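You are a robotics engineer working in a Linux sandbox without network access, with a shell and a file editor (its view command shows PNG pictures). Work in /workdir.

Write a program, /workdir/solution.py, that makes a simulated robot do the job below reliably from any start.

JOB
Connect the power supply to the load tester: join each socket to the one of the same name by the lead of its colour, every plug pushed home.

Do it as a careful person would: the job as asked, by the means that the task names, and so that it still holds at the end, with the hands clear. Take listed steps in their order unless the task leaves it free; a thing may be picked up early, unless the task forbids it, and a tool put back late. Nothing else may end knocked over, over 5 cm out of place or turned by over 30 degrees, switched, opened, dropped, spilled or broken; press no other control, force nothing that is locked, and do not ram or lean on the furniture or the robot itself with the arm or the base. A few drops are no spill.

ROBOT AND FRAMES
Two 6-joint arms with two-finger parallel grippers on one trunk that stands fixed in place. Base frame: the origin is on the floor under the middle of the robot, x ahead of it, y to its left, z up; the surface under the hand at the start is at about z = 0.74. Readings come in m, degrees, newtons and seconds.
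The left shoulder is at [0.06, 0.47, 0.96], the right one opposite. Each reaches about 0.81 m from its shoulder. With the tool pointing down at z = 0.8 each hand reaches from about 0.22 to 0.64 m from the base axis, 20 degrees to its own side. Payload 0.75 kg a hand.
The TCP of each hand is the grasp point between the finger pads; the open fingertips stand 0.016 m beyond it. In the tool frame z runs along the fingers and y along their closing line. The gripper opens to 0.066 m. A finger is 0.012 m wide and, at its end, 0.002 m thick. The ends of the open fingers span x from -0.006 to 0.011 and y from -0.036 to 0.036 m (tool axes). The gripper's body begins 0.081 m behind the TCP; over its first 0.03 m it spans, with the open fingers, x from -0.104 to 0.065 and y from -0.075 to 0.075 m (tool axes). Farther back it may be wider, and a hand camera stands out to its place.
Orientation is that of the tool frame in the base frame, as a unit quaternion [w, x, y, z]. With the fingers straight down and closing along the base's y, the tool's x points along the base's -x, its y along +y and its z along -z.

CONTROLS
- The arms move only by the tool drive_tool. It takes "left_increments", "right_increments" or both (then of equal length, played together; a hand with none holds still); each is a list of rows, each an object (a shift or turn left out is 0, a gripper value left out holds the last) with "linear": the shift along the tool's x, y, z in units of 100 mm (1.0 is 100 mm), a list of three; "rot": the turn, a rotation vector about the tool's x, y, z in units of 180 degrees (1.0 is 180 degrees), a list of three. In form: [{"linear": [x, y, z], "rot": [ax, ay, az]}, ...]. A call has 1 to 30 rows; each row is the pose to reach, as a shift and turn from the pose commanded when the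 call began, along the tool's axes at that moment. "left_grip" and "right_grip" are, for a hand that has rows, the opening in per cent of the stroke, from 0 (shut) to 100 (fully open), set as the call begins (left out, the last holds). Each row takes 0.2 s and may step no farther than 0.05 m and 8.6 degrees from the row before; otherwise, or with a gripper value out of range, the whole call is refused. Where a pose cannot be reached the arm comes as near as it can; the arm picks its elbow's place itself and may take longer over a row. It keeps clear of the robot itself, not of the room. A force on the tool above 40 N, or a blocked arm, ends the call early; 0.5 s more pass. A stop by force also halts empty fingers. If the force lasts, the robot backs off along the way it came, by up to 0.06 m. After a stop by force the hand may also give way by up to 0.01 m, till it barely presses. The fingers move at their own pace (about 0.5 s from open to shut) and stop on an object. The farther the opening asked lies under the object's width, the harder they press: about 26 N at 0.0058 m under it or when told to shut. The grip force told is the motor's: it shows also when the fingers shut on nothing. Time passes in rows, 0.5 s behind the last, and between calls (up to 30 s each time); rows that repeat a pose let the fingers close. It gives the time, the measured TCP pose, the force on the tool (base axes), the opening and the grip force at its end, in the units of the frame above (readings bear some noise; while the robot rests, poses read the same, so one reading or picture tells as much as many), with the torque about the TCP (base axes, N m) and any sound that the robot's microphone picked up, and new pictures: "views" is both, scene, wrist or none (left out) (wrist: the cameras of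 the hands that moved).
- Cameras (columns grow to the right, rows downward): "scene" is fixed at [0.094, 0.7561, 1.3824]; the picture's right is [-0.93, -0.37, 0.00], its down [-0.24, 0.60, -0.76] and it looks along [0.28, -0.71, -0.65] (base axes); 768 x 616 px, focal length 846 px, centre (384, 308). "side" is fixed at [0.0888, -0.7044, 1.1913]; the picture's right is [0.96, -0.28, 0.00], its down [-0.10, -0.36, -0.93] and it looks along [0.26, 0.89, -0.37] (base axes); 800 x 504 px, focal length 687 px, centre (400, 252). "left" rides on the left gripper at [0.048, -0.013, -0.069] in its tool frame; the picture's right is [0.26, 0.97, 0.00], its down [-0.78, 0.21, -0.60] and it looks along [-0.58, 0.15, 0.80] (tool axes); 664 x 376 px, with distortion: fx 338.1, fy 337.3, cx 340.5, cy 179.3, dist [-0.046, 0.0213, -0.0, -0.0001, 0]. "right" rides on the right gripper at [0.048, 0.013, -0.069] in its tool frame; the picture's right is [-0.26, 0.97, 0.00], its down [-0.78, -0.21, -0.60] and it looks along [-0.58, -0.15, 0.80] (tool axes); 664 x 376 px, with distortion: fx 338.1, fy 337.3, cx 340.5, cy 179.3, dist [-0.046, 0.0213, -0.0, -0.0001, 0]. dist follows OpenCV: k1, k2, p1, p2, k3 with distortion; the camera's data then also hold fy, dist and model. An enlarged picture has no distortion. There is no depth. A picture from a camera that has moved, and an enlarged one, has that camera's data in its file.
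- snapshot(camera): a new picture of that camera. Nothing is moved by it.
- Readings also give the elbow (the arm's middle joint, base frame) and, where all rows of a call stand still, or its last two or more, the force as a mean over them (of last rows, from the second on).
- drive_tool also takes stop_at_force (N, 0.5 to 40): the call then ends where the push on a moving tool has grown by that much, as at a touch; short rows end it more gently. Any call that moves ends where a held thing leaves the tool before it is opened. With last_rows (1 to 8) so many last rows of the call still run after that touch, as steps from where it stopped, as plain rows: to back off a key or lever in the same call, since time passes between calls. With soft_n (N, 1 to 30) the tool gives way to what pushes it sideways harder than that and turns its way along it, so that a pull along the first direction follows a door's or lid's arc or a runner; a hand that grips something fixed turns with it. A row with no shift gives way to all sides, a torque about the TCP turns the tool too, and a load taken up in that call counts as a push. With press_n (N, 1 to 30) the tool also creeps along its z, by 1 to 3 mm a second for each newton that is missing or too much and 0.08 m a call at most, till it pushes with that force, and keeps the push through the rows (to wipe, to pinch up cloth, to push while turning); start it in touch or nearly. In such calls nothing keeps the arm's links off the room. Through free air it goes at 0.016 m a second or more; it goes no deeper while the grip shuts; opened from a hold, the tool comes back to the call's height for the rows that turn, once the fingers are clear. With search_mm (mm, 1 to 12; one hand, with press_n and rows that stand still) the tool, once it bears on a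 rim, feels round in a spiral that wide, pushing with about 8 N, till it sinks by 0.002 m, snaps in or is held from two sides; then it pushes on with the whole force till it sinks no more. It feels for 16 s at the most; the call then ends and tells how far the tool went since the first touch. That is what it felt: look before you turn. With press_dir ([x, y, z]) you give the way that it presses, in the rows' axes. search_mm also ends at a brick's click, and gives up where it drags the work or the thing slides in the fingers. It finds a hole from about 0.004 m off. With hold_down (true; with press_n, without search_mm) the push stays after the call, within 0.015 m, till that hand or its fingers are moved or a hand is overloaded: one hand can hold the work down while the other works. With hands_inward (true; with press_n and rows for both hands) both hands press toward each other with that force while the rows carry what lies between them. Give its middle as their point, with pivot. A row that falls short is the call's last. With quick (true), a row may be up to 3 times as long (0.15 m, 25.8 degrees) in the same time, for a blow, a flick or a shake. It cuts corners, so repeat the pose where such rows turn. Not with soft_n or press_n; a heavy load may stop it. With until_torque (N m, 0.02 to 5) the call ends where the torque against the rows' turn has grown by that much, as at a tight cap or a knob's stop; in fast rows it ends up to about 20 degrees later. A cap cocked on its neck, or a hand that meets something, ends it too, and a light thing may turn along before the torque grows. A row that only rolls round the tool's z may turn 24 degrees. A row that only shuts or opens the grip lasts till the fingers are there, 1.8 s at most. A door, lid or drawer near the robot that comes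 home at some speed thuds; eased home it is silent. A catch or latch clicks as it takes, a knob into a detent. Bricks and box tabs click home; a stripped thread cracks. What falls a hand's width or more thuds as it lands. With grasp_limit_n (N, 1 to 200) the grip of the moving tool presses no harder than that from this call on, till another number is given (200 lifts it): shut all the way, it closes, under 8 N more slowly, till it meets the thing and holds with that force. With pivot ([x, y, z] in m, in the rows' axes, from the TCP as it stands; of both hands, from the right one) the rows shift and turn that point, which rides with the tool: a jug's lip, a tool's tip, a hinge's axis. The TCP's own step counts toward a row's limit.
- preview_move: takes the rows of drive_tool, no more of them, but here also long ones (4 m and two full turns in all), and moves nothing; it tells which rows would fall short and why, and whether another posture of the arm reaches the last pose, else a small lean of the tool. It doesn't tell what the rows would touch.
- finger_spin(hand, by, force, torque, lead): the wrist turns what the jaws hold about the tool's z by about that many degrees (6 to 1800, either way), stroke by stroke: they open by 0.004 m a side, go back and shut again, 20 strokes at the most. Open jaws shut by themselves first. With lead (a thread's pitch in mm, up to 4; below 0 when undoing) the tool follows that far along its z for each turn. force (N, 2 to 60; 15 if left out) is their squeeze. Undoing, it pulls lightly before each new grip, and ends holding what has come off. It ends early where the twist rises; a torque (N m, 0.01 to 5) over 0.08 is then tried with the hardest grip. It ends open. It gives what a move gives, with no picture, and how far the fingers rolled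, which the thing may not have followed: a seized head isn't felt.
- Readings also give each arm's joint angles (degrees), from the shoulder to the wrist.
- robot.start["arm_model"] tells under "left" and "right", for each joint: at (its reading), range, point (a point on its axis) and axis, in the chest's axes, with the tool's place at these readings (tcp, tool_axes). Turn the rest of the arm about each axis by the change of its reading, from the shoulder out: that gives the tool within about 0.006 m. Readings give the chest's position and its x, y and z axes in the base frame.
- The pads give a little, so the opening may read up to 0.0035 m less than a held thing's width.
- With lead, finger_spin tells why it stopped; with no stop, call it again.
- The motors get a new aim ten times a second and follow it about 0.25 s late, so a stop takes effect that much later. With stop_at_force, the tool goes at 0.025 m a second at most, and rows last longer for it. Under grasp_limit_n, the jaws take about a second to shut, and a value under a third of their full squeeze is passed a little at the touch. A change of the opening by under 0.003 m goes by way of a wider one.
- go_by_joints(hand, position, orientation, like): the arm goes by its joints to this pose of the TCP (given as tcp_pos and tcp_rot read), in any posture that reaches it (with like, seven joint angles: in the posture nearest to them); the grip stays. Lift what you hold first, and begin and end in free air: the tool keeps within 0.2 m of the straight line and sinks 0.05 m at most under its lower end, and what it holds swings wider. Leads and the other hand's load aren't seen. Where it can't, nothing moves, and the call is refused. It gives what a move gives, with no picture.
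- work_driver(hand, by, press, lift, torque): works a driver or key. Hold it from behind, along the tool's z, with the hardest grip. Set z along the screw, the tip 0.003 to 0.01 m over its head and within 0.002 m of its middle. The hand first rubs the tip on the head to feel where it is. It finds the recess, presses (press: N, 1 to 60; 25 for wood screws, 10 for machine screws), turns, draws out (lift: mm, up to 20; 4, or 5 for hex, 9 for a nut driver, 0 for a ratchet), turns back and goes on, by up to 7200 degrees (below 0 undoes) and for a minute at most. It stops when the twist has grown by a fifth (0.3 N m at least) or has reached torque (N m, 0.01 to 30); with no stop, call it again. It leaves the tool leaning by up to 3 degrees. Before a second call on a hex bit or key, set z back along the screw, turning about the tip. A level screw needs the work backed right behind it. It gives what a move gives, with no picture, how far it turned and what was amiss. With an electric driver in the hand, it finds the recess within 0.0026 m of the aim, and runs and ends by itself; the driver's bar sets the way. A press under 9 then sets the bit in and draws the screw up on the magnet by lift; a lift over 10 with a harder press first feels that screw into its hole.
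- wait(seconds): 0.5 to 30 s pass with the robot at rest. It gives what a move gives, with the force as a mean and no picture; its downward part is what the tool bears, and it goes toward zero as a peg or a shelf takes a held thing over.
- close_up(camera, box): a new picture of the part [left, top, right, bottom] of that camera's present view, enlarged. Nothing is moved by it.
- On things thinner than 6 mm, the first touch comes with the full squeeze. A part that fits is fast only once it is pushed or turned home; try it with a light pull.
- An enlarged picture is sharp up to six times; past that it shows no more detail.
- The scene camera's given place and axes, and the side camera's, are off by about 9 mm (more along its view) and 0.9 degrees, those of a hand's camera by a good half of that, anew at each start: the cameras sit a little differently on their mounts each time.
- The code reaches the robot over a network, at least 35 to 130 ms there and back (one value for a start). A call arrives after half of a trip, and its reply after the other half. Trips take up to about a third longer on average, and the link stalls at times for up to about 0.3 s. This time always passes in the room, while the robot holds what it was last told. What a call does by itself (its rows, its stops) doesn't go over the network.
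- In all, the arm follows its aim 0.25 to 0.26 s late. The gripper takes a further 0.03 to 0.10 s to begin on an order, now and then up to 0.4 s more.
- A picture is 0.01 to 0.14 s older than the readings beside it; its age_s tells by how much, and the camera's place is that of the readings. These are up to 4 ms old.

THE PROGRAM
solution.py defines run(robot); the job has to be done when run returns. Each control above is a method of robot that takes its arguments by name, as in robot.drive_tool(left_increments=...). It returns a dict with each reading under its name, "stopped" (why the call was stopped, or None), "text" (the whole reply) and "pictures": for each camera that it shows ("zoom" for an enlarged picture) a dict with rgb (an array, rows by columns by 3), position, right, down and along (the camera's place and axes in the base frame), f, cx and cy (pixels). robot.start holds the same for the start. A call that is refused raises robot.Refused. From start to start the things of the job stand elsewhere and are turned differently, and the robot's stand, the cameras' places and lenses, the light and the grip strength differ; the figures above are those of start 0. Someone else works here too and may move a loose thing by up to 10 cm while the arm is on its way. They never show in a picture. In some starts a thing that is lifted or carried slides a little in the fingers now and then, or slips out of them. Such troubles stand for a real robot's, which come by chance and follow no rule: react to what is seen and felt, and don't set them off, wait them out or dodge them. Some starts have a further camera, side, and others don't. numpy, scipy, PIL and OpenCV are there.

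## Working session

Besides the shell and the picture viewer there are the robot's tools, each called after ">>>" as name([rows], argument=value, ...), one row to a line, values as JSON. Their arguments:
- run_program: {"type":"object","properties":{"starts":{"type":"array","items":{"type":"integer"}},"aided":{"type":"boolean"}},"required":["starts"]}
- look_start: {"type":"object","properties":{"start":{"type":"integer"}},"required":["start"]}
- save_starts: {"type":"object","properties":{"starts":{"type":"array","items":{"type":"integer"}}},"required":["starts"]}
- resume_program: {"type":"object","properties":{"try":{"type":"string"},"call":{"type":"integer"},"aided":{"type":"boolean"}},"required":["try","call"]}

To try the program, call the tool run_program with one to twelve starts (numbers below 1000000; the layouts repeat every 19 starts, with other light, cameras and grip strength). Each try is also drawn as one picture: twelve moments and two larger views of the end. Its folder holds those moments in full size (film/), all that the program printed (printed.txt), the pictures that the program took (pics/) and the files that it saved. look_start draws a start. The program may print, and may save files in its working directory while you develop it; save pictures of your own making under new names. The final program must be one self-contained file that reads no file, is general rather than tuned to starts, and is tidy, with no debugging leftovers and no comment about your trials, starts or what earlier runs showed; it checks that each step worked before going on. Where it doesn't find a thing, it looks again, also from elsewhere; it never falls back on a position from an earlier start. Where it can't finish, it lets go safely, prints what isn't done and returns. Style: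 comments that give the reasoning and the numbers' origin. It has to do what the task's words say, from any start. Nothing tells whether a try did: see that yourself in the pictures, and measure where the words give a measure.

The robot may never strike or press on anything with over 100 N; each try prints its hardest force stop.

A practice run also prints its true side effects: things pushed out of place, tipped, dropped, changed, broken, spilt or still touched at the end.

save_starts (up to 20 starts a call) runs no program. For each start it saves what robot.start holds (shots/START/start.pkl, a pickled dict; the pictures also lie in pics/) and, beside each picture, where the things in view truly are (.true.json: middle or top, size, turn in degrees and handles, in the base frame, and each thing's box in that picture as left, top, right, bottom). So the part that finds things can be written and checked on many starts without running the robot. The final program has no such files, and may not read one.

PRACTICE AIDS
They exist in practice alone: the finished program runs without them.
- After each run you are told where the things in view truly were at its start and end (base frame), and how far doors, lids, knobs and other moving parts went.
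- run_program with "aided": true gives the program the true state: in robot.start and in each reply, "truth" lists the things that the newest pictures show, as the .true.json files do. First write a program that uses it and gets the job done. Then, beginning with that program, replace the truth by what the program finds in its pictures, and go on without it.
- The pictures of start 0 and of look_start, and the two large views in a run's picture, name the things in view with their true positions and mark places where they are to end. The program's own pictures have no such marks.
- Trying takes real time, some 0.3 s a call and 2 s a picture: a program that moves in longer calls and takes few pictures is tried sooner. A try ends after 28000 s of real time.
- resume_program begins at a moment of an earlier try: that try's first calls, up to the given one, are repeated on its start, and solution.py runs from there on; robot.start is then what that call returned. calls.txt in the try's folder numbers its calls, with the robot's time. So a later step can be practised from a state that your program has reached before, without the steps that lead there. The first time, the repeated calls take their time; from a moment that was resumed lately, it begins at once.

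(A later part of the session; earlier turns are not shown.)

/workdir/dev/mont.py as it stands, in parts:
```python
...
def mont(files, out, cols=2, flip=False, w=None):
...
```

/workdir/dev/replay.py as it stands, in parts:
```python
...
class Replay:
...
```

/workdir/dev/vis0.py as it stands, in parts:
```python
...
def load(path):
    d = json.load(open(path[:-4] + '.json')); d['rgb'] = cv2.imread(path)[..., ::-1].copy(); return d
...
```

>>> run_program(starts=[1,9,10], aided=true)

```text
start 1: the program ran to its end; ended at 1068 s after 465 calls; force stops 0; side effects: none; picture: runs/015_start1/film.png
truly, at the start (base frame, m): orange test lead middle [0.274, 0.04, 0.744]; orange block plug middle [0.262, 0.261, 0.746], turned 3.0 degrees; orange block plug middle [0.287, -0.18, 0.746], turned -177.0 degrees; blue test lead middle [0.334, 0.017, 0.744]; blue block plug middle [0.322, 0.238, 0.746], turned 3.0 degrees; blue block plug middle [0.347, -0.203, 0.746], turned -177.0 degrees; red test lead middle [0.38, -0.024, 0.744]; red block plug middle [0.37, 0.197, 0.746], turned 3.0 degrees; red block plug middle [0.39, -0.245, 0.746], turned -177.0 degrees; yellow test lead middle [0.445, 0.133, 0.744]; yellow block plug middle [0.459, 0.354, 0.746], turned -4.0 degrees; yellow block plug middle [0.431, -0.087, 0.746], turned 176.0 degrees; green test lead middle [0.507, 0.023, 0.744]; green block plug middle [0.509, 0.244, 0.746], turned -1.0 degrees; green block plug middle [0.505, -0.198, 0.746], turned 179.0 degrees
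truly, at the end (base frame, m): orange test lead middle [0.366, 0.114, 0.749]; orange block plug middle [0.507, 0.241, 0.766], turned -89.0 degrees; orange block plug middle [0.341, -0.091, 0.746], turned -170.0 degrees; blue test lead middle [0.411, 0.054, 0.755]; blue block plug middle [0.507, 0.189, 0.766], turned -90.0 degrees; blue block plug middle [0.506, -0.081, 0.768], turned -90.0 degrees; red test lead middle [0.428, -0.017, 0.756]; red block plug middle [0.507, 0.143, 0.766], turned -90.0 degrees; red block plug middle [0.507, -0.177, 0.768], turned -90.0 degrees; yellow test lead middle [0.407, 0.05, 0.744]; yellow block plug middle [0.406, 0.271, 0.746], turned 2.0 degrees; yellow block plug middle [0.406, -0.171, 0.746], turned -180.0 degrees; green test lead middle [0.419, 0.02, 0.774]; green block plug middle [0.506, 0.165, 0.802], turned 14.0 degrees; green block plug middle [0.507, -0.127, 0.768], turned 7.0 degrees; one key cap middle [0.55, 0.488, 0.754], turned -90.0 degrees
Setback: right hand out of reach, approached as far as the arm can.
While letting go: right hand out of reach, approached as far as the arm can.
While letting go: right hand out of reach, approached as far as the arm can.
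While letting go: right hand out of reach, approached as far as the arm can.
Setback: the orange lead is not where it was.
Setback: the orange lead is not where it was.
Not plugged in: orange at the tester, yellow at the supply, yellow at the tester
y>@17 g>@35 !45 r@63 b>@102 b@119 g@156 o@193 o+@223 !226 o+@230 !233 o+@237 o+@254 o+@271 o+@290 o+@307 o+@324 o+@341 o+@360 o+@377 o+@394 o+@413 o+@432 o+@449 t 1067.8

start 9: the program ran to its end; ended at 591 s after 274 calls; force stops 0; side effects: none; picture: runs/015_start9/film.png
truly, at the start (base frame, m): orange test lead middle [0.247, 0.028, 0.744]; orange block plug middle [0.245, 0.249, 0.746], turned 0.0 degrees; orange block plug middle [0.249, -0.193, 0.746], turned -180.0 degrees; blue test lead middle [0.278, 0.106, 0.744]; blue block plug middle [0.269, 0.327, 0.746], turned 2.0 degrees; blue block plug middle [0.288, -0.114, 0.746], turned -178.0 degrees; red test lead middle [0.325, -0.024, 0.744]; red block plug middle [0.343, 0.196, 0.746], turned -5.0 degrees; red block plug middle [0.306, -0.244, 0.746], turned 175.0 degrees; yellow test lead middle [0.391, 0.127, 0.744]; yellow block plug middle [0.405, 0.348, 0.746], turned -4.0 degrees; yellow block plug middle [0.385, -0.094, 0.746], turned 178.0 degrees; green test lead middle [0.411, -0.003, 0.744]; green block plug middle [0.419, 0.218, 0.747], turned 86.0 degrees; green block plug middle [0.419, -0.223, 0.747], turned 92.0 degrees
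truly, at the end (base frame, m): orange test lead middle [0.351, 0.132, 0.757]; orange block plug middle [0.456, 0.241, 0.767], turned -91.0 degrees; orange block plug middle [0.456, 0.023, 0.769], turned -89.0 degrees; blue test lead middle [0.367, 0.036, 0.759]; blue block plug middle [0.456, 0.187, 0.767], turned -84.0 degrees; blue block plug middle [0.457, -0.08, 0.768], turned -92.0 degrees; red test lead middle [0.375, -0.012, 0.755]; red block plug middle [0.456, 0.142, 0.766], turned -86.0 degrees; red block plug middle [0.456, -0.175, 0.768], turned -95.0 degrees; yellow test lead middle [0.356, 0.089, 0.77]; yellow block plug middle [0.457, 0.209, 0.802], turned -90.0 degrees; yellow block plug middle [0.457, -0.033, 0.768], turned -91.0 degrees; green test lead middle [0.371, 0.022, 0.766]; green block plug middle [0.457, 0.165, 0.802], turned -15.0 degrees; green block plug middle [0.457, -0.126, 0.768], turned -16.0 degrees; slash key cap middle [0.5, 0.53, 0.754], turned -90.0 degrees
Setback: stopped in row 5 (left hand): the held thing left the tool; the commanded pose is now the measured one.
All ten plugs are home.
b@16 !24 b>@36 b@53 y>@92 r@108 g@145 o@185 y@234 t 591.4

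start 10: the program ran to its end; ended at 447 s after 94 calls; force stops 0; side effects: none; picture: runs/015_start10/film.png
truly, at the start (base frame, m): orange test lead middle [0.233, -0.032, 0.744]; orange block plug middle [0.223, 0.189, 0.746], turned 2.0 degrees; orange block plug middle [0.242, -0.253, 0.746], turned -177.0 degrees; blue test lead middle [0.286, 0.109, 0.744]; blue block plug middle [0.271, 0.329, 0.746], turned 4.0 degrees; blue block plug middle [0.3, -0.112, 0.746], turned -176.0 degrees; red test lead middle [0.321, -0.018, 0.744]; red block plug middle [0.327, 0.202, 0.746], turned -2.0 degrees; red block plug middle [0.315, -0.239, 0.746], turned 178.0 degrees; yellow test lead middle [0.446, 0.08, 0.744]; yellow block plug middle [0.443, 0.301, 0.746], turned 1.0 degrees; yellow block plug middle [0.449, -0.141, 0.746], turned -179.0 degrees; green test lead middle [0.416, -0.003, 0.744]; green block plug middle [0.408, 0.218, 0.746], turned 2.0 degrees; green block plug middle [0.423, -0.224, 0.746], turned -178.0 degrees
truly, at the end (base frame, m): orange test lead middle [0.354, 0.021, 0.744]; orange block plug middle [0.356, 0.242, 0.746], turned -3.0 degrees; orange block plug middle [0.355, -0.2, 0.746], turned 180.0 degrees; blue test lead middle [0.286, 0.109, 0.744]; blue block plug middle [0.271, 0.329, 0.746], turned 4.0 degrees; blue block plug middle [0.3, -0.112, 0.746], turned -176.0 degrees; red test lead middle [0.321, -0.018, 0.744]; red block plug middle [0.326, 0.202, 0.746], turned -1.0 degrees; red block plug middle [0.315, -0.239, 0.746], turned 178.0 degrees; yellow test lead middle [0.446, 0.08, 0.744]; yellow block plug middle [0.443, 0.301, 0.746], turned 1.0 degrees; yellow block plug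 middle [0.449, -0.141, 0.746], turned -179.0 degrees; green test lead middle [0.416, -0.003, 0.744]; green block plug middle [0.408, 0.218, 0.746], turned 2.0 degrees; green block plug middle [0.423, -0.224, 0.746], turned -178.0 degrees; key drying rack middle [0.546, 0.53, 0.746], turned -90.0 degrees
Setback: there is no way to take hold of the yellow lead.
Setback: there is no way to take hold of the yellow lead.
Setback: there is no way to take hold of the yellow lead.
Setback: there is no way to take hold of the yellow lead.
Setback: there is no way to take hold of the yellow lead.
Setback: there is no way to take hold of the yellow lead.
Setback: there is no way to take hold of the yellow lead.
Setback: there is no way to take hold of the yellow lead.
Setback: there is no way to take hold of the yellow lead.
Setback: there is no way to take hold of the yellow lead.
Setback: there is no way to take hold of the yellow lead.
Setback: there is no way to take hold of the yellow lead.
Setback: there is no way to take hold of the yellow lead.
Setback: there is no way to take hold of the yellow lead.
Setback: there is no way to take hold of the yellow lead.
Setback: there is no way to take hold of the yellow lead.
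Setback: there is no way to take hold of the yellow lead.
Setback: there is no way to take hold of the yellow lead.
Setback: there is no way to take hold of the yellow lead.
Setback: there is no way to take hold of the yellow lead.
Setback: there is no way to take hold of the yellow lead.
Not plugged in: orange at the supply, orange at the tester, blue at the supply, blue at the tester, red at the supply, red at the tester, yellow at the supply, yellow at the tester, green at the supply, green at the tester
o>@17 y>@33 !33 y>@36 !36 y>@39 !39 y>@42 !42 y>@45 !45 y>@48 !48 y>@51 !51 y>@54 !54 y>@57 !57 y>@60 !60 y>@63 !63 y>@66 !66 y>@69 !69 y>@72 !72 y>@75 !75 y>@78 !78 y>@81 !81 y>@84 !84 y>@87 !87 y>@90 !90 y>@93 !93 t 447.3
```

```bash
cd /workdir; tail -qn1 runs/015_start*/log.txt; grep -h "^HOME\|^try\|SETBACK\|^TAKE\|^PLAN\|GAPS\|^inspect\|sightings\|boxes" runs/015_start9/log.txt | cut -c1-260
```

```text
real 2007s, in calls 1697s, calls 466
real 796s, in calls 525s, calls 95
real 1270s, in calls 1123s, calls 275
sightings Counter({('left', 'supply'): 7, ('right', 'tester'): 7, ('right', 'supply'): 1})
sightings Counter({('left', 'supply'): 8, ('right', 'tester'): 8, ('left', 'tester'): 4, ('right', 'supply'): 2}) [3.4 3.5 4.1 4.9]
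boxes [476.1 195.3 740.2  -0.1] [476.5 -77.  740.1  -0. ]
PLAN b 3.08 ['b', 'y>', 'r', 'g', 'o', 'y'] None
TAKE ('left', 0.01, 'plug', array([2., 0., 2.]), array([ -0.,   0., -18.])) ('right', 0.01, 'plug', array([2., 0., 2.]), array([ -0.,   0., -18.]))
SETBACK stopped in row 5 (left hand): the held thing left the tool; the commanded pose is now the measured one
PLAN b> 4.57 ['b>', 'b', 'y>', 'r', 'g', 'o', 'y'] [295. 270.]
TAKE ('left', 0.15, 'cable', array([36. ,  0. ,  6.5]), array([ -0.,   0., -22.])) ('right', 0.2, 'cable', array([36. ,  0. ,  6.5]), array([ -0.,   0., -22.]))
PLAN b 3.48 ['b', 'y>', 'r', 'g', 'o', 'y'] None
TAKE ('left', 0.01, 'plug', array([2., 0., 2.]), array([ -0.,   0., -18.])) ('right', 0.1, 'plug', array([2., 0., 2.]), array([ -0.,   0., -18.]))
try blue 0 0.4 2.0 [-2.1  0.1  1.3]
HOME blue 0 left 13 [8.4 0.2 0.2]
try blue 1 -0.4 2.0 [-2.7 -1.   2.1]
HOME blue 1 right 11 [8.3 0.2 0.9]
PLAN y> 3.14 ['y>', 'r', 'g', 'o', 'y'] [295. 305.]
TAKE ('left', 0.0, 'plug', array([2., 0., 2.]), array([ -0.,   0., -24.])) ('right', 0.42, 'cable', array([76. ,  0. ,  6.5]), array([180.,   0., -22.]))
PLAN r 2.47 ['r', 'g', 'o', 'y'] None
TAKE ('left', 0.0, 'plug', array([2., 0., 2.]), array([ -0.,   0., -24.])) ('right', 0.01, 'plug', array([2., 0., 2.]), array([ -0.,   0., -18.]))
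try red 0 0.4 2.0 [-2.9 -0.3  1.8]
HOME red 0 left 13 [ 5.7 -0.2  5. ]
try red 1 -0.4 2.0 [-2.9 -0.9  2. ]
HOME red 1 right 11 [5.1 1.6 5.8]
PLAN g 1.95 ['g', 'o', 'y'] None
TAKE ('left', 0.65, 'plug', array([2., 0., 2.]), array([ -0.,  -6., -12.])) ('right', 0.0, 'plug', array([2., 0., 2.]), array([ -0.,   0., -24.]))
try green 0 0.4 2.0 [-2.4  0.5  1.4]
HOME green 0 left 13 [7.4 0.1 1. ]
try green 1 -0.4 2.0 [-2.4  0.1  1.5]
HOME green 1 right 13 [ 7.4 -0.7  1.1]
PLAN o 1.02 ['o', 'y'] None
TAKE ('left', 0.41, 'plug', array([2., 0., 2.]), array([ -0.,   6., -18.])) ('right', 0.21, 'plug', array([2., 0., 2.]), array([ -0.,  -6., -30.]))
try orange 0 0.4 2.0 [-3.   1.5  0.9]
try orange 0 0.4 3.0 [-1.6  0.4  2.7]
HOME orange 0 left 15 [ 7.5  1.3 -0.2]
try orange 1 -0.4 2.0 [-2.2 -1.4  1.7]
HOME orange 1 right 13 [ 8.2 -0.7  7.8]
PLAN y 0.54 ['y'] None
TAKE ('left', 0.01, 'plug', array([2., 0., 2.]), array([ -0.,   0., -18.])) ('right', 0.14, 'plug', array([2., 0., 2.]), array([ -0.,   0., -24.]))
try yellow 0 0.4 2.0 [-3.   1.8  1.1]
HOME yellow 0 left 11 [7.8 0.2 0.7]
try yellow 1 -0.4 2.0 [-2.6  1.4  2.6]
HOME yellow 1 right 11 [7.  0.8 2. ]
inspect ('orange', 0) 78 119 [-1.9  0.3  0.3  1.   1.1 -1.4]
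inspect ('yellow', 0) 50 100 [-0.7 -0.1  0.1 -0.1  0.3 -0. ]
inspect ('blue', 0) 24 60 [ 0.1 -1.1 -0.6  0.5 -0.9  1. ]
inspect ('green', 0) 51 85 [-0.7 -0.2  0.1 -1.  -0.5  1. ]
inspect ('red', 0) 62 126 [-1.3 -1.  -0.1 -1.3 -0.3  1.9]
inspect ('red', 1) 48 125 [-0.9  1.2 -0.6  0.5 -1.4 -0.8]
inspect ('green', 1) 58 99 [-0.5  0.5 -0.   0.3 -0.4 -2.7]
inspect ('blue', 1) 77 109 [-1.2  1.   0.2 -0.4  0.1 -1. ]
inspect ('orange', 1) 83 97 [-1.7 -0.   0.3  0.9  1.   1.4]
inspect ('yellow', 1) 71 117 [-0.8  0.1  0.1 -0.4  0.1 -1.1]
inspect ('orange', 0) 87 141 [-0.8  0.6  0.   0.2 -0.6 -0. ]
inspect ('yellow', 0) 50 116 [-0.4  0.  -0.1 -0.1 -0.2  0. ]
inspect ('blue', 0) 46 109 [-1.8 -2.   0.3 -0.3  0.9  2.8]
inspect ('green', 0) 56 88 [-0.8 -0.1  0.1  0.9  0.   0.5]
inspect ('red', 0) 44 103 [-2.1 -1.1  0.5 -0.3  0.2  1. ]
inspect ('red', 1) 32 65 [ 0.   1.1 -1.  -0.1 -0.9 -0.9]
inspect ('green', 1) 58 83 [-0.4  0.3 -0.1  0.6 -0.7 -0.6]
inspect ('blue', 1) 65 94 [-0.8  0.6 -0.1  0.8 -0.8 -1.7]
inspect ('orange', 1) 0 1 [ 3.7 -0.1  0.  -0.  -0.  -0.1]
inspect ('yellow', 1) 57 101 [-0.8 -0.1  0.1  0.8  0.2 -0.2]
GAPS {('blue', 0): np.float64(1.8), ('blue', 1): np.float64(1.2), ('green', 0): np.float64(0.8), ('green', 1): np.float64(0.5), ('orange', 0): np.float64(0.8), ('orange', 1): np.float64(1.7), ('red', 0): np.float64(1.3), ('red', 1): np.float64(0.9), ('yellow',
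```

View /workdir/runs/015_start9/film.png

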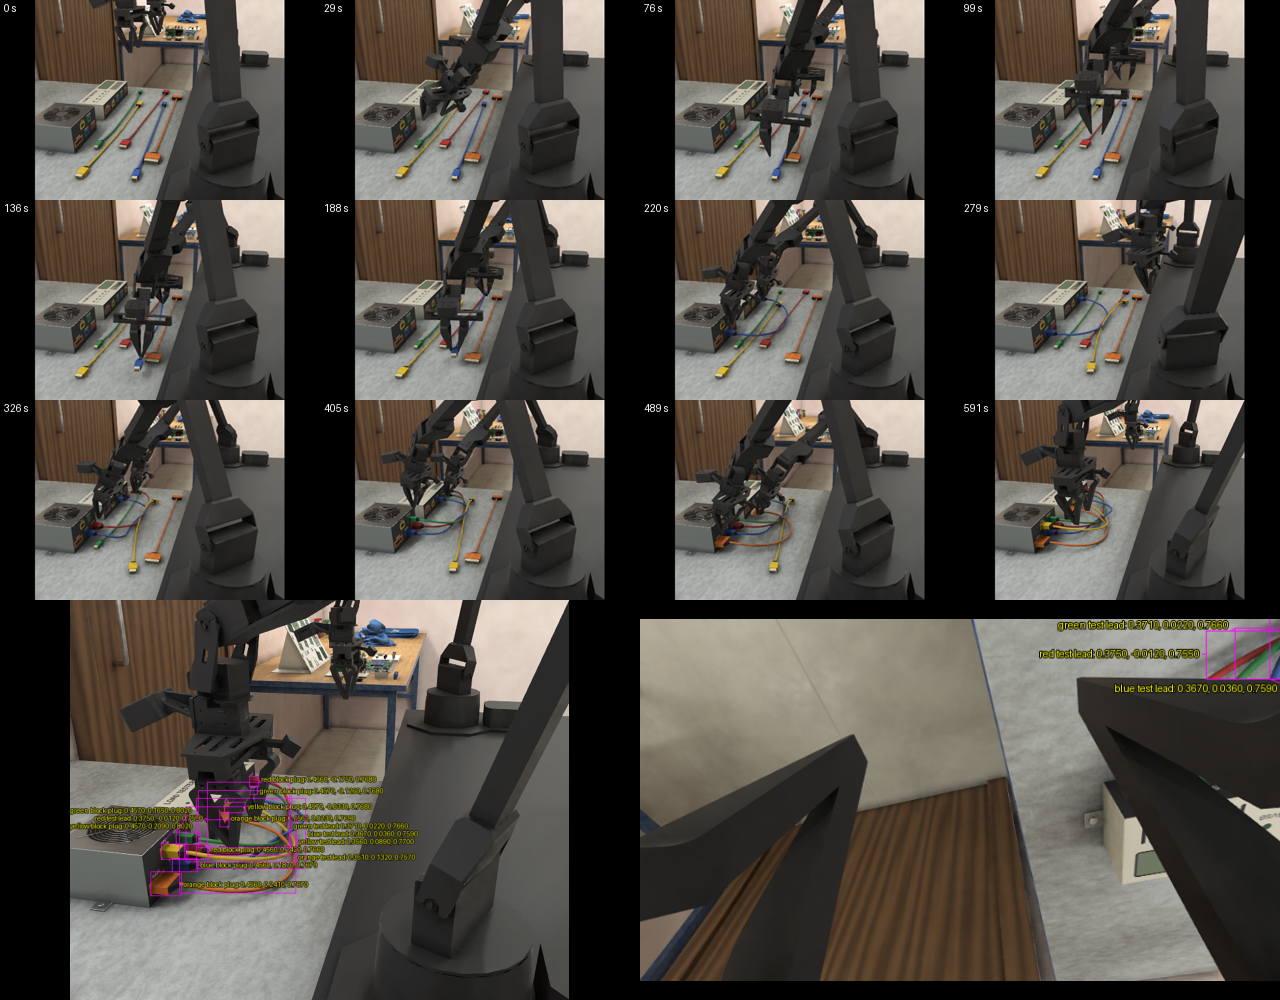

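```bash
cd /workdir; python3 - <<'E'
import pickle,glob,json
for f in glob.glob('shots/9/pics/*scene.true.json')+glob.glob('shots/1/pics/*scene.true.json'):
    d=json.load(open(f)); print(f,[ (t['name'],t.get('centre'),t.get('size')) for t in (d if isinstance(d,list) else d['things']) if 'plug' not in t['name'] and 'lead' not in t['name']])
c=pickle.load(open('runs/015_start9/calls.pkl','rb'))
for k,(n,a,r) in enumerate(c):
    if isinstance(r,dict) and r.get('heard'): print(k,r['heard'],end='; ')
for t in c[-2][2].get('truth',[]) or c[-3][2].get('truth',[]): 
    if 'plug' in t['name']: print(t)
E
ls runs/015_start9/pics | tail -12; grep -n "HOME red" -B14 runs/015_start9/log.txt | cut -c1-200 | head -40
```

```text
shots/9/pics/000_scene.true.json []
shots/1/pics/000_scene.true.json []
73 snap; 84 snap; 126 snap; 137 snap; 165 snap; 177 snap; 214 snap; 226 snap; 255 snap; 266 snap; {'name': 'orange block plug', 'centre': [0.456, 0.241, 0.767], 'size': [0.042, 0.013, 0.044], 'yaw': -91.0, 'tilt': 88, 'foot_top_z': [0.759, 0.774]}
{'name': 'orange block plug', 'centre': [0.456, 0.023, 0.769], 'size': [0.042, 0.013, 0.044], 'yaw': -89.0, 'tilt': 88, 'foot_top_z': [0.761, 0.776]}
{'name': 'blue block plug', 'centre': [0.456, 0.187, 0.767], 'size': [0.017, 0.013, 0.044], 'yaw': -84.0, 'tilt': 88, 'foot_top_z': [0.759, 0.774]}
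{'name': 'blue block plug', 'centre': [0.457, -0.08, 0.768], 'size': [0.017, 0.013, 0.044], 'yaw': -92.0, 'tilt': 90, 'foot_top_z': [0.761, 0.775]}
{'name': 'red block plug', 'centre': [0.456, 0.142, 0.766], 'size': [0.026, 0.013, 0.044], 'yaw': -86.0, 'tilt': 90, 'foot_top_z': [0.759, 0.773]}
{'name': 'red block plug', 'centre': [0.456, -0.175, 0.768], 'size': [0.026, 0.013, 0.044], 'yaw': -95.0, 'tilt': 90, 'foot_top_z': [0.761, 0.775]}
{'name': 'yellow block plug', 'centre': [0.457, 0.209, 0.802], 'size': [0.021, 0.013, 0.044], 'yaw': -90.0, 'tilt': 90, 'foot_top_z': [0.795, 0.809]}
{'name': 'yellow block plug', 'centre': [0.457, -0.033, 0.768], 'size': [0.021, 0.013, 0.044], 'yaw': -91.0, 'tilt': 89, 'foot_top_z': [0.761, 0.775]}
{'name': 'green block plug', 'centre': [0.457, 0.165, 0.802], 'size': [0.013, 0.013, 0.044], 'yaw': -15.0, 'tilt': 90, 'foot_top_z': [0.795, 0.809]}
{'name': 'green block plug', 'centre': [0.457, -0.126, 0.768], 'size': [0.013, 0.013, 0.044], 'yaw': -16.0, 'tilt': 89, 'foot_top_z': [0.761, 0.775]}
298_right.json
298_right.png
305_right.json
305_right.png
309_left.json
309_left.png
309_right.json
309_right.png
310_left.json
310_left.png
310_right.json
310_right.png
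366-try red 0 0.4 2.0 [-2.9 -0.3  1.8]
367-#123 t=315.1 drive
368-push [7 0 0] [-0.7  0.8  1.3] [-7.6 -2.3 -0.4] False
369-#124 t=316.8 drive
370-push [9. 0. 0.] [1.4 0.1 1.1] [-8.3 -0.8 -0.5] False
371-#125 t=318.6 drive
372-push [11.  0.  0.] [3.  0.4 0.8] [-13.5   2.3   1.7] False
373-#126 t=320.5 drive heard: snap
374-push [13.  0.  0.] [6.7 0.5 1. ] [-11.5  -2.3  -2. ] True
375-#127 t=322.1 drive
376-push [0 0 0] [6.7 0.5 1.1] [-3.4  1.1  0.7] True
377-#128 t=None snaps ['left'] taken: 
378-held left 79 100 [-0.3 -0.2  1.6 -0.2 -4.7 -0.8] tip [-1.3  0.5 -4.1] lean 19.3
379-socket 63 63 [-0.6  0.3  0.3  0.   0.1  0.2]
380:HOME red 0 left 13 [ 5.7 -0.2  5. ]
--
391-#133 t=330.0 drive
392-#134 t=331.2 drive
393-try red 1 -0.4 2.0 [-2.9 -0.9  2. ]
394-#135 t=332.8 drive
395-push [7 0 0] [0.7 0.5 2.7] [-8.6 -1.   2.3] False
396-#136 t=334.6 drive
397-push [9. 0. 0.] [2.  1.2 2.4] [-10.5  -0.1   4.5] False
398-#137 t=336.4 drive heard: snap
399-push [11.  0.  0.] [6.4 1.1 2.7] [-12.4  -0.7   4.5] True
400-#138 t=337.9 drive
401-push [0 0 0] [6.3 1.  2.9] [-4.2 -1.3  2.5] True
402-#139 t=None snaps ['right'] taken: 
403-held right 83 125 [-0.  -0.   1.8 -0.3 -6.1 -0.1] tip [-2.6 -0.1 -4.2] lean 11.8
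404-socket 8 14 [0. 0. 0. 0. 0. 0.]
405:HOME red 1 right 11 [5.1 1.6 5.8]
```

```bash
cd /workdir; python3 - <<'E'
import cv2,numpy as np,sys
sys.path.insert(0,'dev'); from mont import mont
ims=[cv2.imread(f'runs/015_start9/pics/{n}.png') for n in ('309_left','309_right','310_left','310_right')]
ims=[cv2.resize(i,None,fx=1.4,fy=1.4,interpolation=cv2.INTER_CUBIC)[::-1,::-1].copy() for i in ims]
mont(ims,'v/m.jpg',2)
E
```

```text
(no output)
```

View /workdir/v/m.jpg

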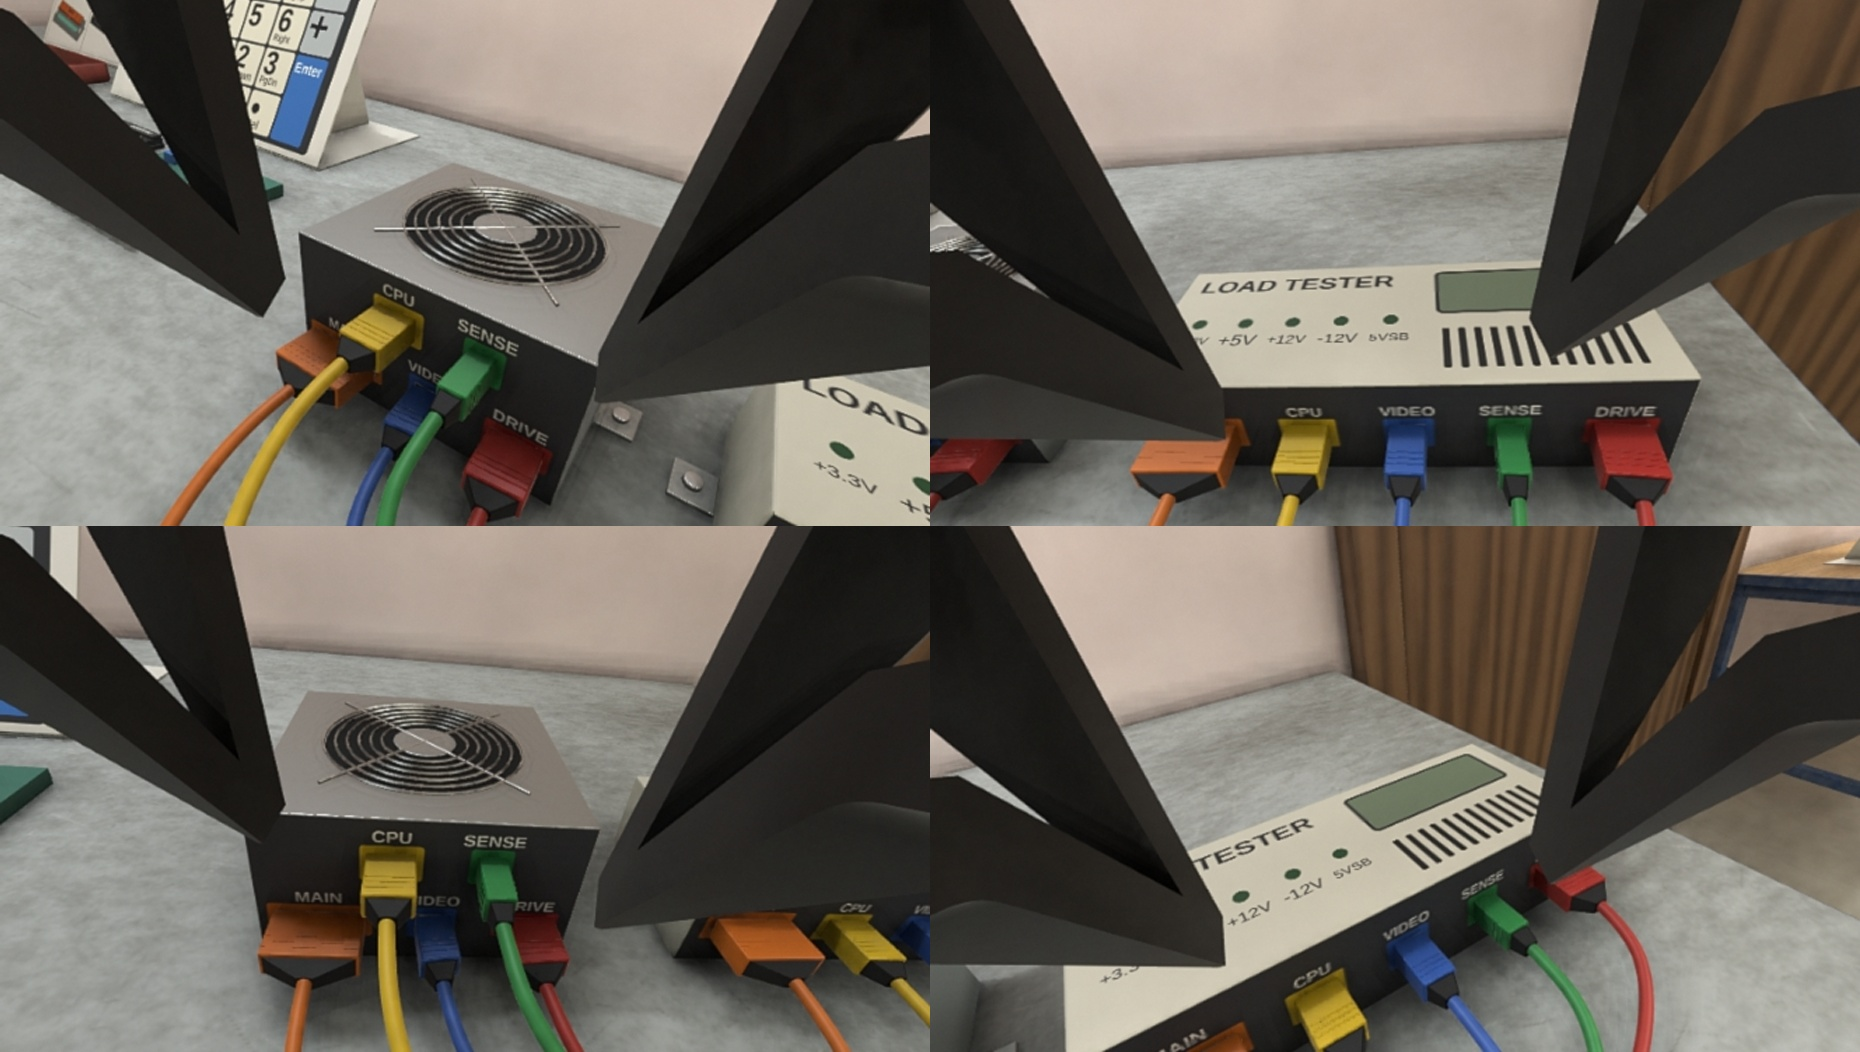

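```bash
cd /workdir; grep -h "^LEAD\|^TAKE\|^PLAN" runs/015_start10/log.txt | cut -c1-260 | sed -n 6,16p; echo; awk '/^#35 /,/^#62 /' runs/015_start1/log.txt | grep -v "  plug" | cut -c1-250 | head -50; grep -h "^LEAD orange\|^TAKE\|^PLAN\|^SETB" runs/015_start1/log.txt | cut -c1-220 | sed -n 22,50p; python3 - <<'E'
import sys,glob; sys.path.insert(0,'/workdir/dev'); from mont import mont
mont(sorted(glob.glob('runs/015_start1/chart_*'))[:12]+sorted(glob.glob('runs/015_start10/chart_*'))[:3],'v/m.jpg',3)
E
```

```text
PLAN o> 4.51 ['o>', 'y>', 'r', 'b', 'g', 'o', 'y'] [355.  246.4]
TAKE ('left', 0.56, 'cable', array([36. ,  0. ,  6.5]), array([  0.,  24., -22.])) ('right', 0.32, 'plug', array([2., 0., 2.]), array([-0., -6.,  0.]))
LEAD orange [True, True] [351.4 242.2 746.9  86.3   1.4  -0.4] [ 353.8 -197.9  746.9  -92.1   -1.3   -0.4]
LEAD blue [True, True] [266.1 329.8 747.1  97.3  -2.1  -0.1] [ 298.4 -109.   747.1  -84.5   -0.     0.8]
LEAD red [True, True] [322.2 202.9 747.7  89.3   0.2  -0.5] [ 313.6 -237.1  746.5  -91.5   -1.     0.7]
LEAD yellow [True, True] [439.8 302.8 747.7  95.2  -2.3  -1.1] [ 448.1 -137.8  748.2  -90.8   -1.4    0.9]
LEAD green [True, True] [403.9 218.3 746.9  88.4   2.5  -0.2] [ 423.1 -221.2  746.7  -88.8   -0.6   -0.5]
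PLAN y> 2.81 ['y>', 'r', 'b', 'g', 'o', 'y'] [247.  246.4]
TAKE ('left', 10.0, 'plug', array([2., 0., 2.]), array([ -0.,   0., -24.]))
LEAD orange [True, True] [351.8 242.2 746.9  86.    1.6  -0.5] [ 353.5 -198.1  746.7  -91.9   -1.3   -0.1]
LEAD blue [True, True] [266.4 330.  747.1  96.9  -1.7  -0.1] [ 298.1 -109.1  747.2  -85.    -0.4    0.8]

#35 t=108.9 drive ['right', 'left']
LEAD orange [True, True] [271.3 261.7 746.8  92.7   0.2   0.1] [ 295.  -180.6  746.5  -88.    -0.7   -0.4]
LEAD blue [True, True] [331.6 238.1 745.9  89.6   0.7  -1.6] [ 355.5 -204.5  745.9  -86.8   -0.1    1.3]
LEAD red [True, True] [378.8 197.1 747.8  92.2   0.8  -0.7] [ 397.8 -245.5  746.7  -84.6   -0.6    0.2]
LEAD yellow [True, True] [414.8 271.3 747.6  92.2   0.6  -0. ] [ 414.5 -172.   747.3  -91.4   -1.5    0.1]
LEAD green [True, True] [518.9 243.7 748.   87.4   1.2   0.2] [ 515.  -199.3  746.5  -94.    -1.9   -0.2]
PLAN g> 3.09 ['g>', 'r', 'b', 'g', 'o', 'y'] [295.  210.2]
TAKE ('left', 0.93, 'cable', array([76. ,  0. ,  6.5]), array([180.,  24.,  -6.])) ('right', 0.73, 'cable', array([56. ,  0. ,  6.5]), array([-0., 24., -6.]))
#36 t=130.5 drive ['right', 'left']
refit cable left 25 6.3858695 [ 0.  -2.2  0.   0.   0.  -1.6]
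refit cable right 25 5.254199 [ 0.  -1.1  0.   0.   0.  -1.7]
#37 t=131.8 drive ['right', 'left']
refit cable left 25 6.046453 [0.  0.5 0.  0.  0.  0.1]
refit cable right 25 4.458391 [ 0.  -0.1  0.   0.   0.  -0.2]
#38 t=132.8 drive
#39 t=133.8 drive
#40 t=134.7 drive
#41 t=136.3 drive
down left [-0.9  1.8 -4.6 -0.2 -0.2  0.4] [517.2 167.1 745.1] [-7.8  5.1  9.3]
down right [ 1.5  1.4 -4.1 -0.2  0.   0.1] [ 514.2 -141.3  744.2] [-8.1 -5.4  9.3]
#42 t=137.7 drive
shut left 5.1 [ 1.   0.9 -4.   0.3 -0.2  0.1]
shut right 5.1 [ 2.6 -0.9 -3.3 -0.3 -0.4 -0.1]
#43 t=139.3 drive
#44 t=140.9 drive
#45 t=143.4 drive right hand out of reach, approached as far as the arm can: row 9 (row 9: joint 6 at its end (1 is at the shoulder); short by 0.011 m and 1.0 degrees)
SETBACK right hand out of reach, approached as far as the arm can
#46 t=144.6 drive
#47 t=145.6 drive right hand out of reach, approached as far as the arm can: row 2 (row 2: joint 6 at its end (1 is at the shoulder); short by 0.012 m and 1.0 degrees)
#48 t=146.9 drive
#49 t=147.9 drive right hand out of reach, approached as far as the arm can: row 2 (row 2: joint 6 at its end (1 is at the shoulder); short by 0.011 m and 1.0 degrees)
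#50 t=149.1 drive
#51 t=150.1 drive right hand out of reach, approached as far as the arm can: row 2 (row 2: joint 6 at its end (1 is at the shoulder); short by 0.01 m and 1.0 degrees)
#52 t=152.1 drive
#53 t=153.5 drive
#54 t=154.8 drive
#55 t=156.1 drive right hand out of reach, approached as far as the arm can: row 3 (row 3: joint 6 at its end (1 is at the shoulder); short by 0.038 m and 2.0 degrees)
#56 t=157.4 drive
#57 t=158.8 drive
#58 t=160.3 drive
#59 t=161.0 go_by
#60 t=161.8 go_by
#61 t=168.6 drive ['right', 'left']
#62 t=170.4 drive ['right', 'left']
TAKE ('left', 0.0, 'plug', array([2., 0., 2.]), array([ -0.,   0., -24.])) ('right', 0.0, 'plug', array([2., 0., 2.]), array([ -0.,   0., -24.]))
LEAD orange [True, True] [517.8 242.1 765.8  -0.2   0.    0. ] [348.2 -90.2 747.  -82.   -0.9  -0.2]
PLAN o+ 0.0 [] None
TAKE ('left', 0.1, 'plug', array([2., 0., 2.]), array([ -0.,   0., -35.]))
SETBACK the orange lead is not where it was
LEAD orange [True, True] [517.8 242.1 765.8  -0.2   0.    0. ] [348.4 -90.3 746.9 -82.2  -0.7  -0.3]
PLAN o+ 0.0 [] None
TAKE ('left', 0.8, 'plug', array([2., 0., 2.]), array([ -0.,   0., -35.]))
SETBACK the orange lead is not where it was
LEAD orange [True, True] [517.8 242.1 765.8  -0.2   0.    0. ] [348.  -90.2 747.  -82.1  -1.2  -0.2]
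PLAN o+ 0.0 [] None
TAKE ('left', 0.15, 'cable', array([36. ,  0. ,  6.5]), array([ -0.,   0., -22.]))
LEAD orange [True, True] [517.8 242.1 765.8  -0.2   0.    0. ] [349.3 -92.1 747.  -81.3  -1.   -0.2]
PLAN o+ 0.0 [] None
TAKE ('left', 0.15, 'cable', array([36. ,  0. ,  6.5]), array([ -0.,   0., -22.]))
LEAD orange [True, True] [517.8 242.1 765.8  -0.2   0.    0. ] [348.2 -88.1 747.  -81.1  -1.2   0.1]
PLAN o+ 0.0 [] None
TAKE ('left', 0.15, 'cable', array([36. ,  0. ,  6.5]), array([ -0.,   0., -22.]))
LEAD orange [True, True] [517.8 242.1 765.8  -0.2   0.    0. ] [348.3 -90.  747.  -81.6  -1.1  -0.3]
PLAN o+ 0.0 [] None
TAKE ('left', 0.15, 'cable', array([36. ,  0. ,  6.5]), array([ -0.,   0., -22.]))
LEAD orange [True, True] [517.8 242.1 765.8  -0.2   0.    0. ] [349.4 -90.2 747.  -81.2  -1.2  -0. ]
PLAN o+ 0.0 [] None
TAKE ('left', 0.15, 'cable', array([36. ,  0. ,  6.5]), array([ -0.,   0., -22.]))
LEAD orange [True, True] [517.8 242.1 765.8  -0.2   0.    0. ] [347.6 -91.4 746.3 -78.9   1.3  -0.2]
PLAN o+ 0.0 [] None
TAKE ('left', 0.15, 'cable', array([36. ,  0. ,  6.5]), array([ -0.,   0., -22.]))
LEAD orange [True, True] [517.8 242.1 765.8  -0.2   0.    0. ] [346.7 -90.8 747.  -81.6  -1.1  -0.2]
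PLAN o+ 0.0 [] None
```

View /workdir/v/m.jpg

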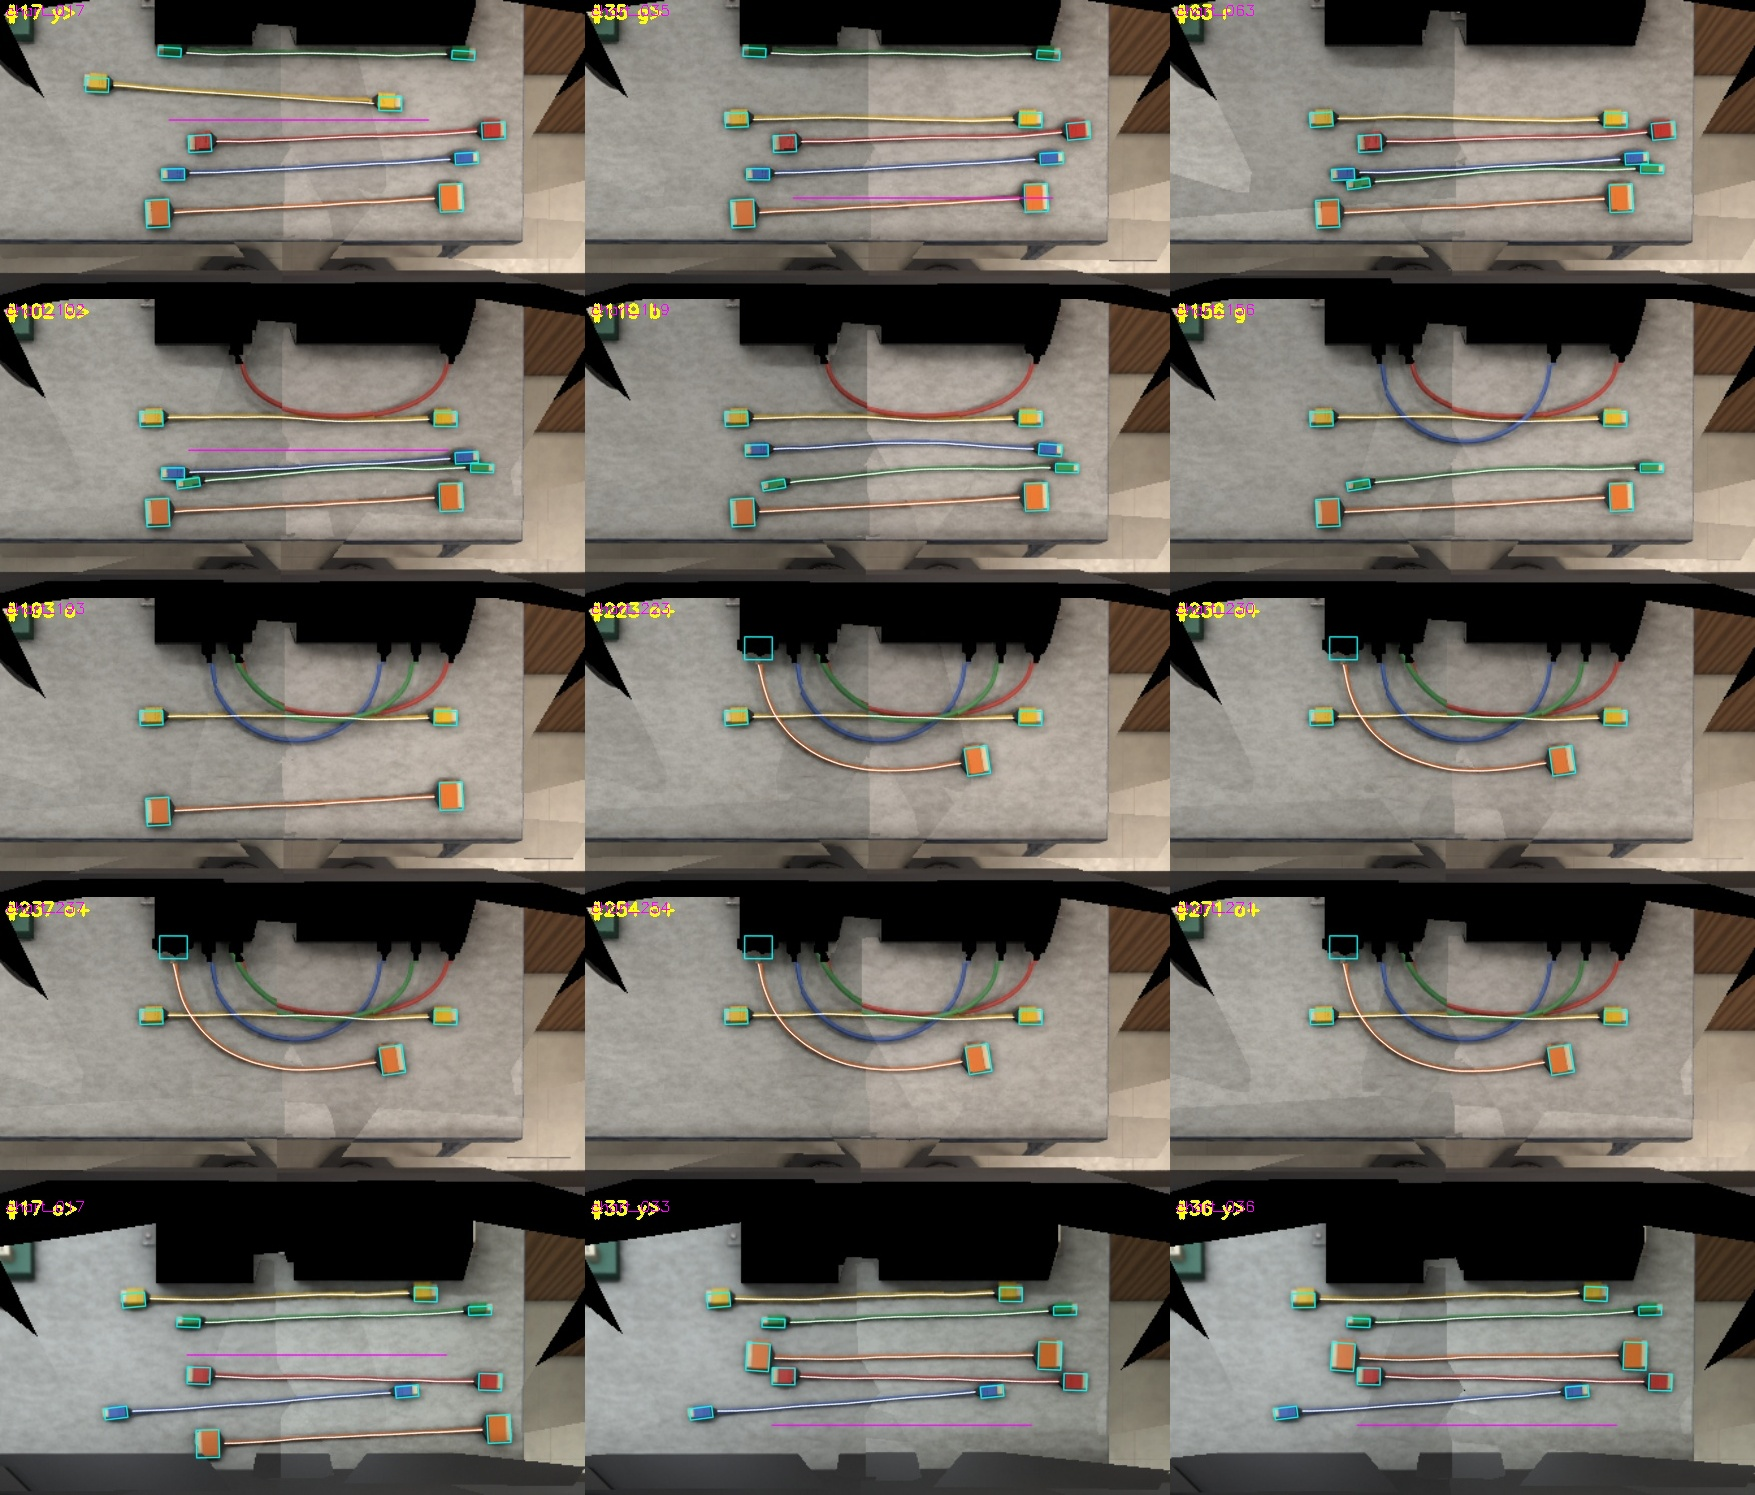

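```bash
cd /workdir; awk '/^#224 /,/^#227 /' runs/015_start1/log.txt | cut -c1-200; cat > dev/pic.py <<'E'
"""pic.py run cols call:cam ...  -> montage of the pictures of these calls"""
import sys; sys.path.insert(0,'/workdir/dev')
from replay import *; from mont import mont
R=Replay('/workdir/runs/'+sys.argv[1]); ims=[]
for a in sys.argv[3:]:
    k,c=a.split(':'); f=R.files[int(k),{'l':'left','r':'right'}[c]]
    im=cv2.imread(f)[::-1,::-1].copy(); cv2.putText(im,a,(5,18),0,0.6,(255,0,255),2); ims.append(im)
mont(ims,'/workdir/v/m.jpg',int(sys.argv[2]))
E
python3 dev/pic.py 015_start1 2 225:l 226:l; python3 - <<'E'
import pickle
c=pickle.load(open('/workdir/runs/015_start1/calls.pkl','rb'))
for k in (44,45,47): print(c[k][2]['right_joint angles'], c[k][2].get("right joints allow a turn about the tool's z of"))
E
```

```text
#224 t=517.6 drive
#225 t=None snaps ['left'] taken: 
  plug left orange [350.8 -93.1 746.3] 0.48 16 149 149
refit left 0 [0. 0. 0. 0. 0. 0.]
#226 t=519.3 drive ['left']
  plug left orange [345.3 -99.5 742.7] 0.47 40 103 103
refit left 0 [0. 0. 0. 0. 0. 0.]
SETBACK the orange lead is not where it was
#227 t=521.0 drive
[43.6, 41.1, 0.0, 78.1, -25.9, 52.1, 153.4] [20.0, -320.0]
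[56.6, 23.1, 0.0, 110.4, -32.8, 45.1, 175.3] [0.0, -350.0]
[57.2, 22.4, 0.0, 111.2, -32.1, 45.1, 175.3] [0.0, -350.0]
```

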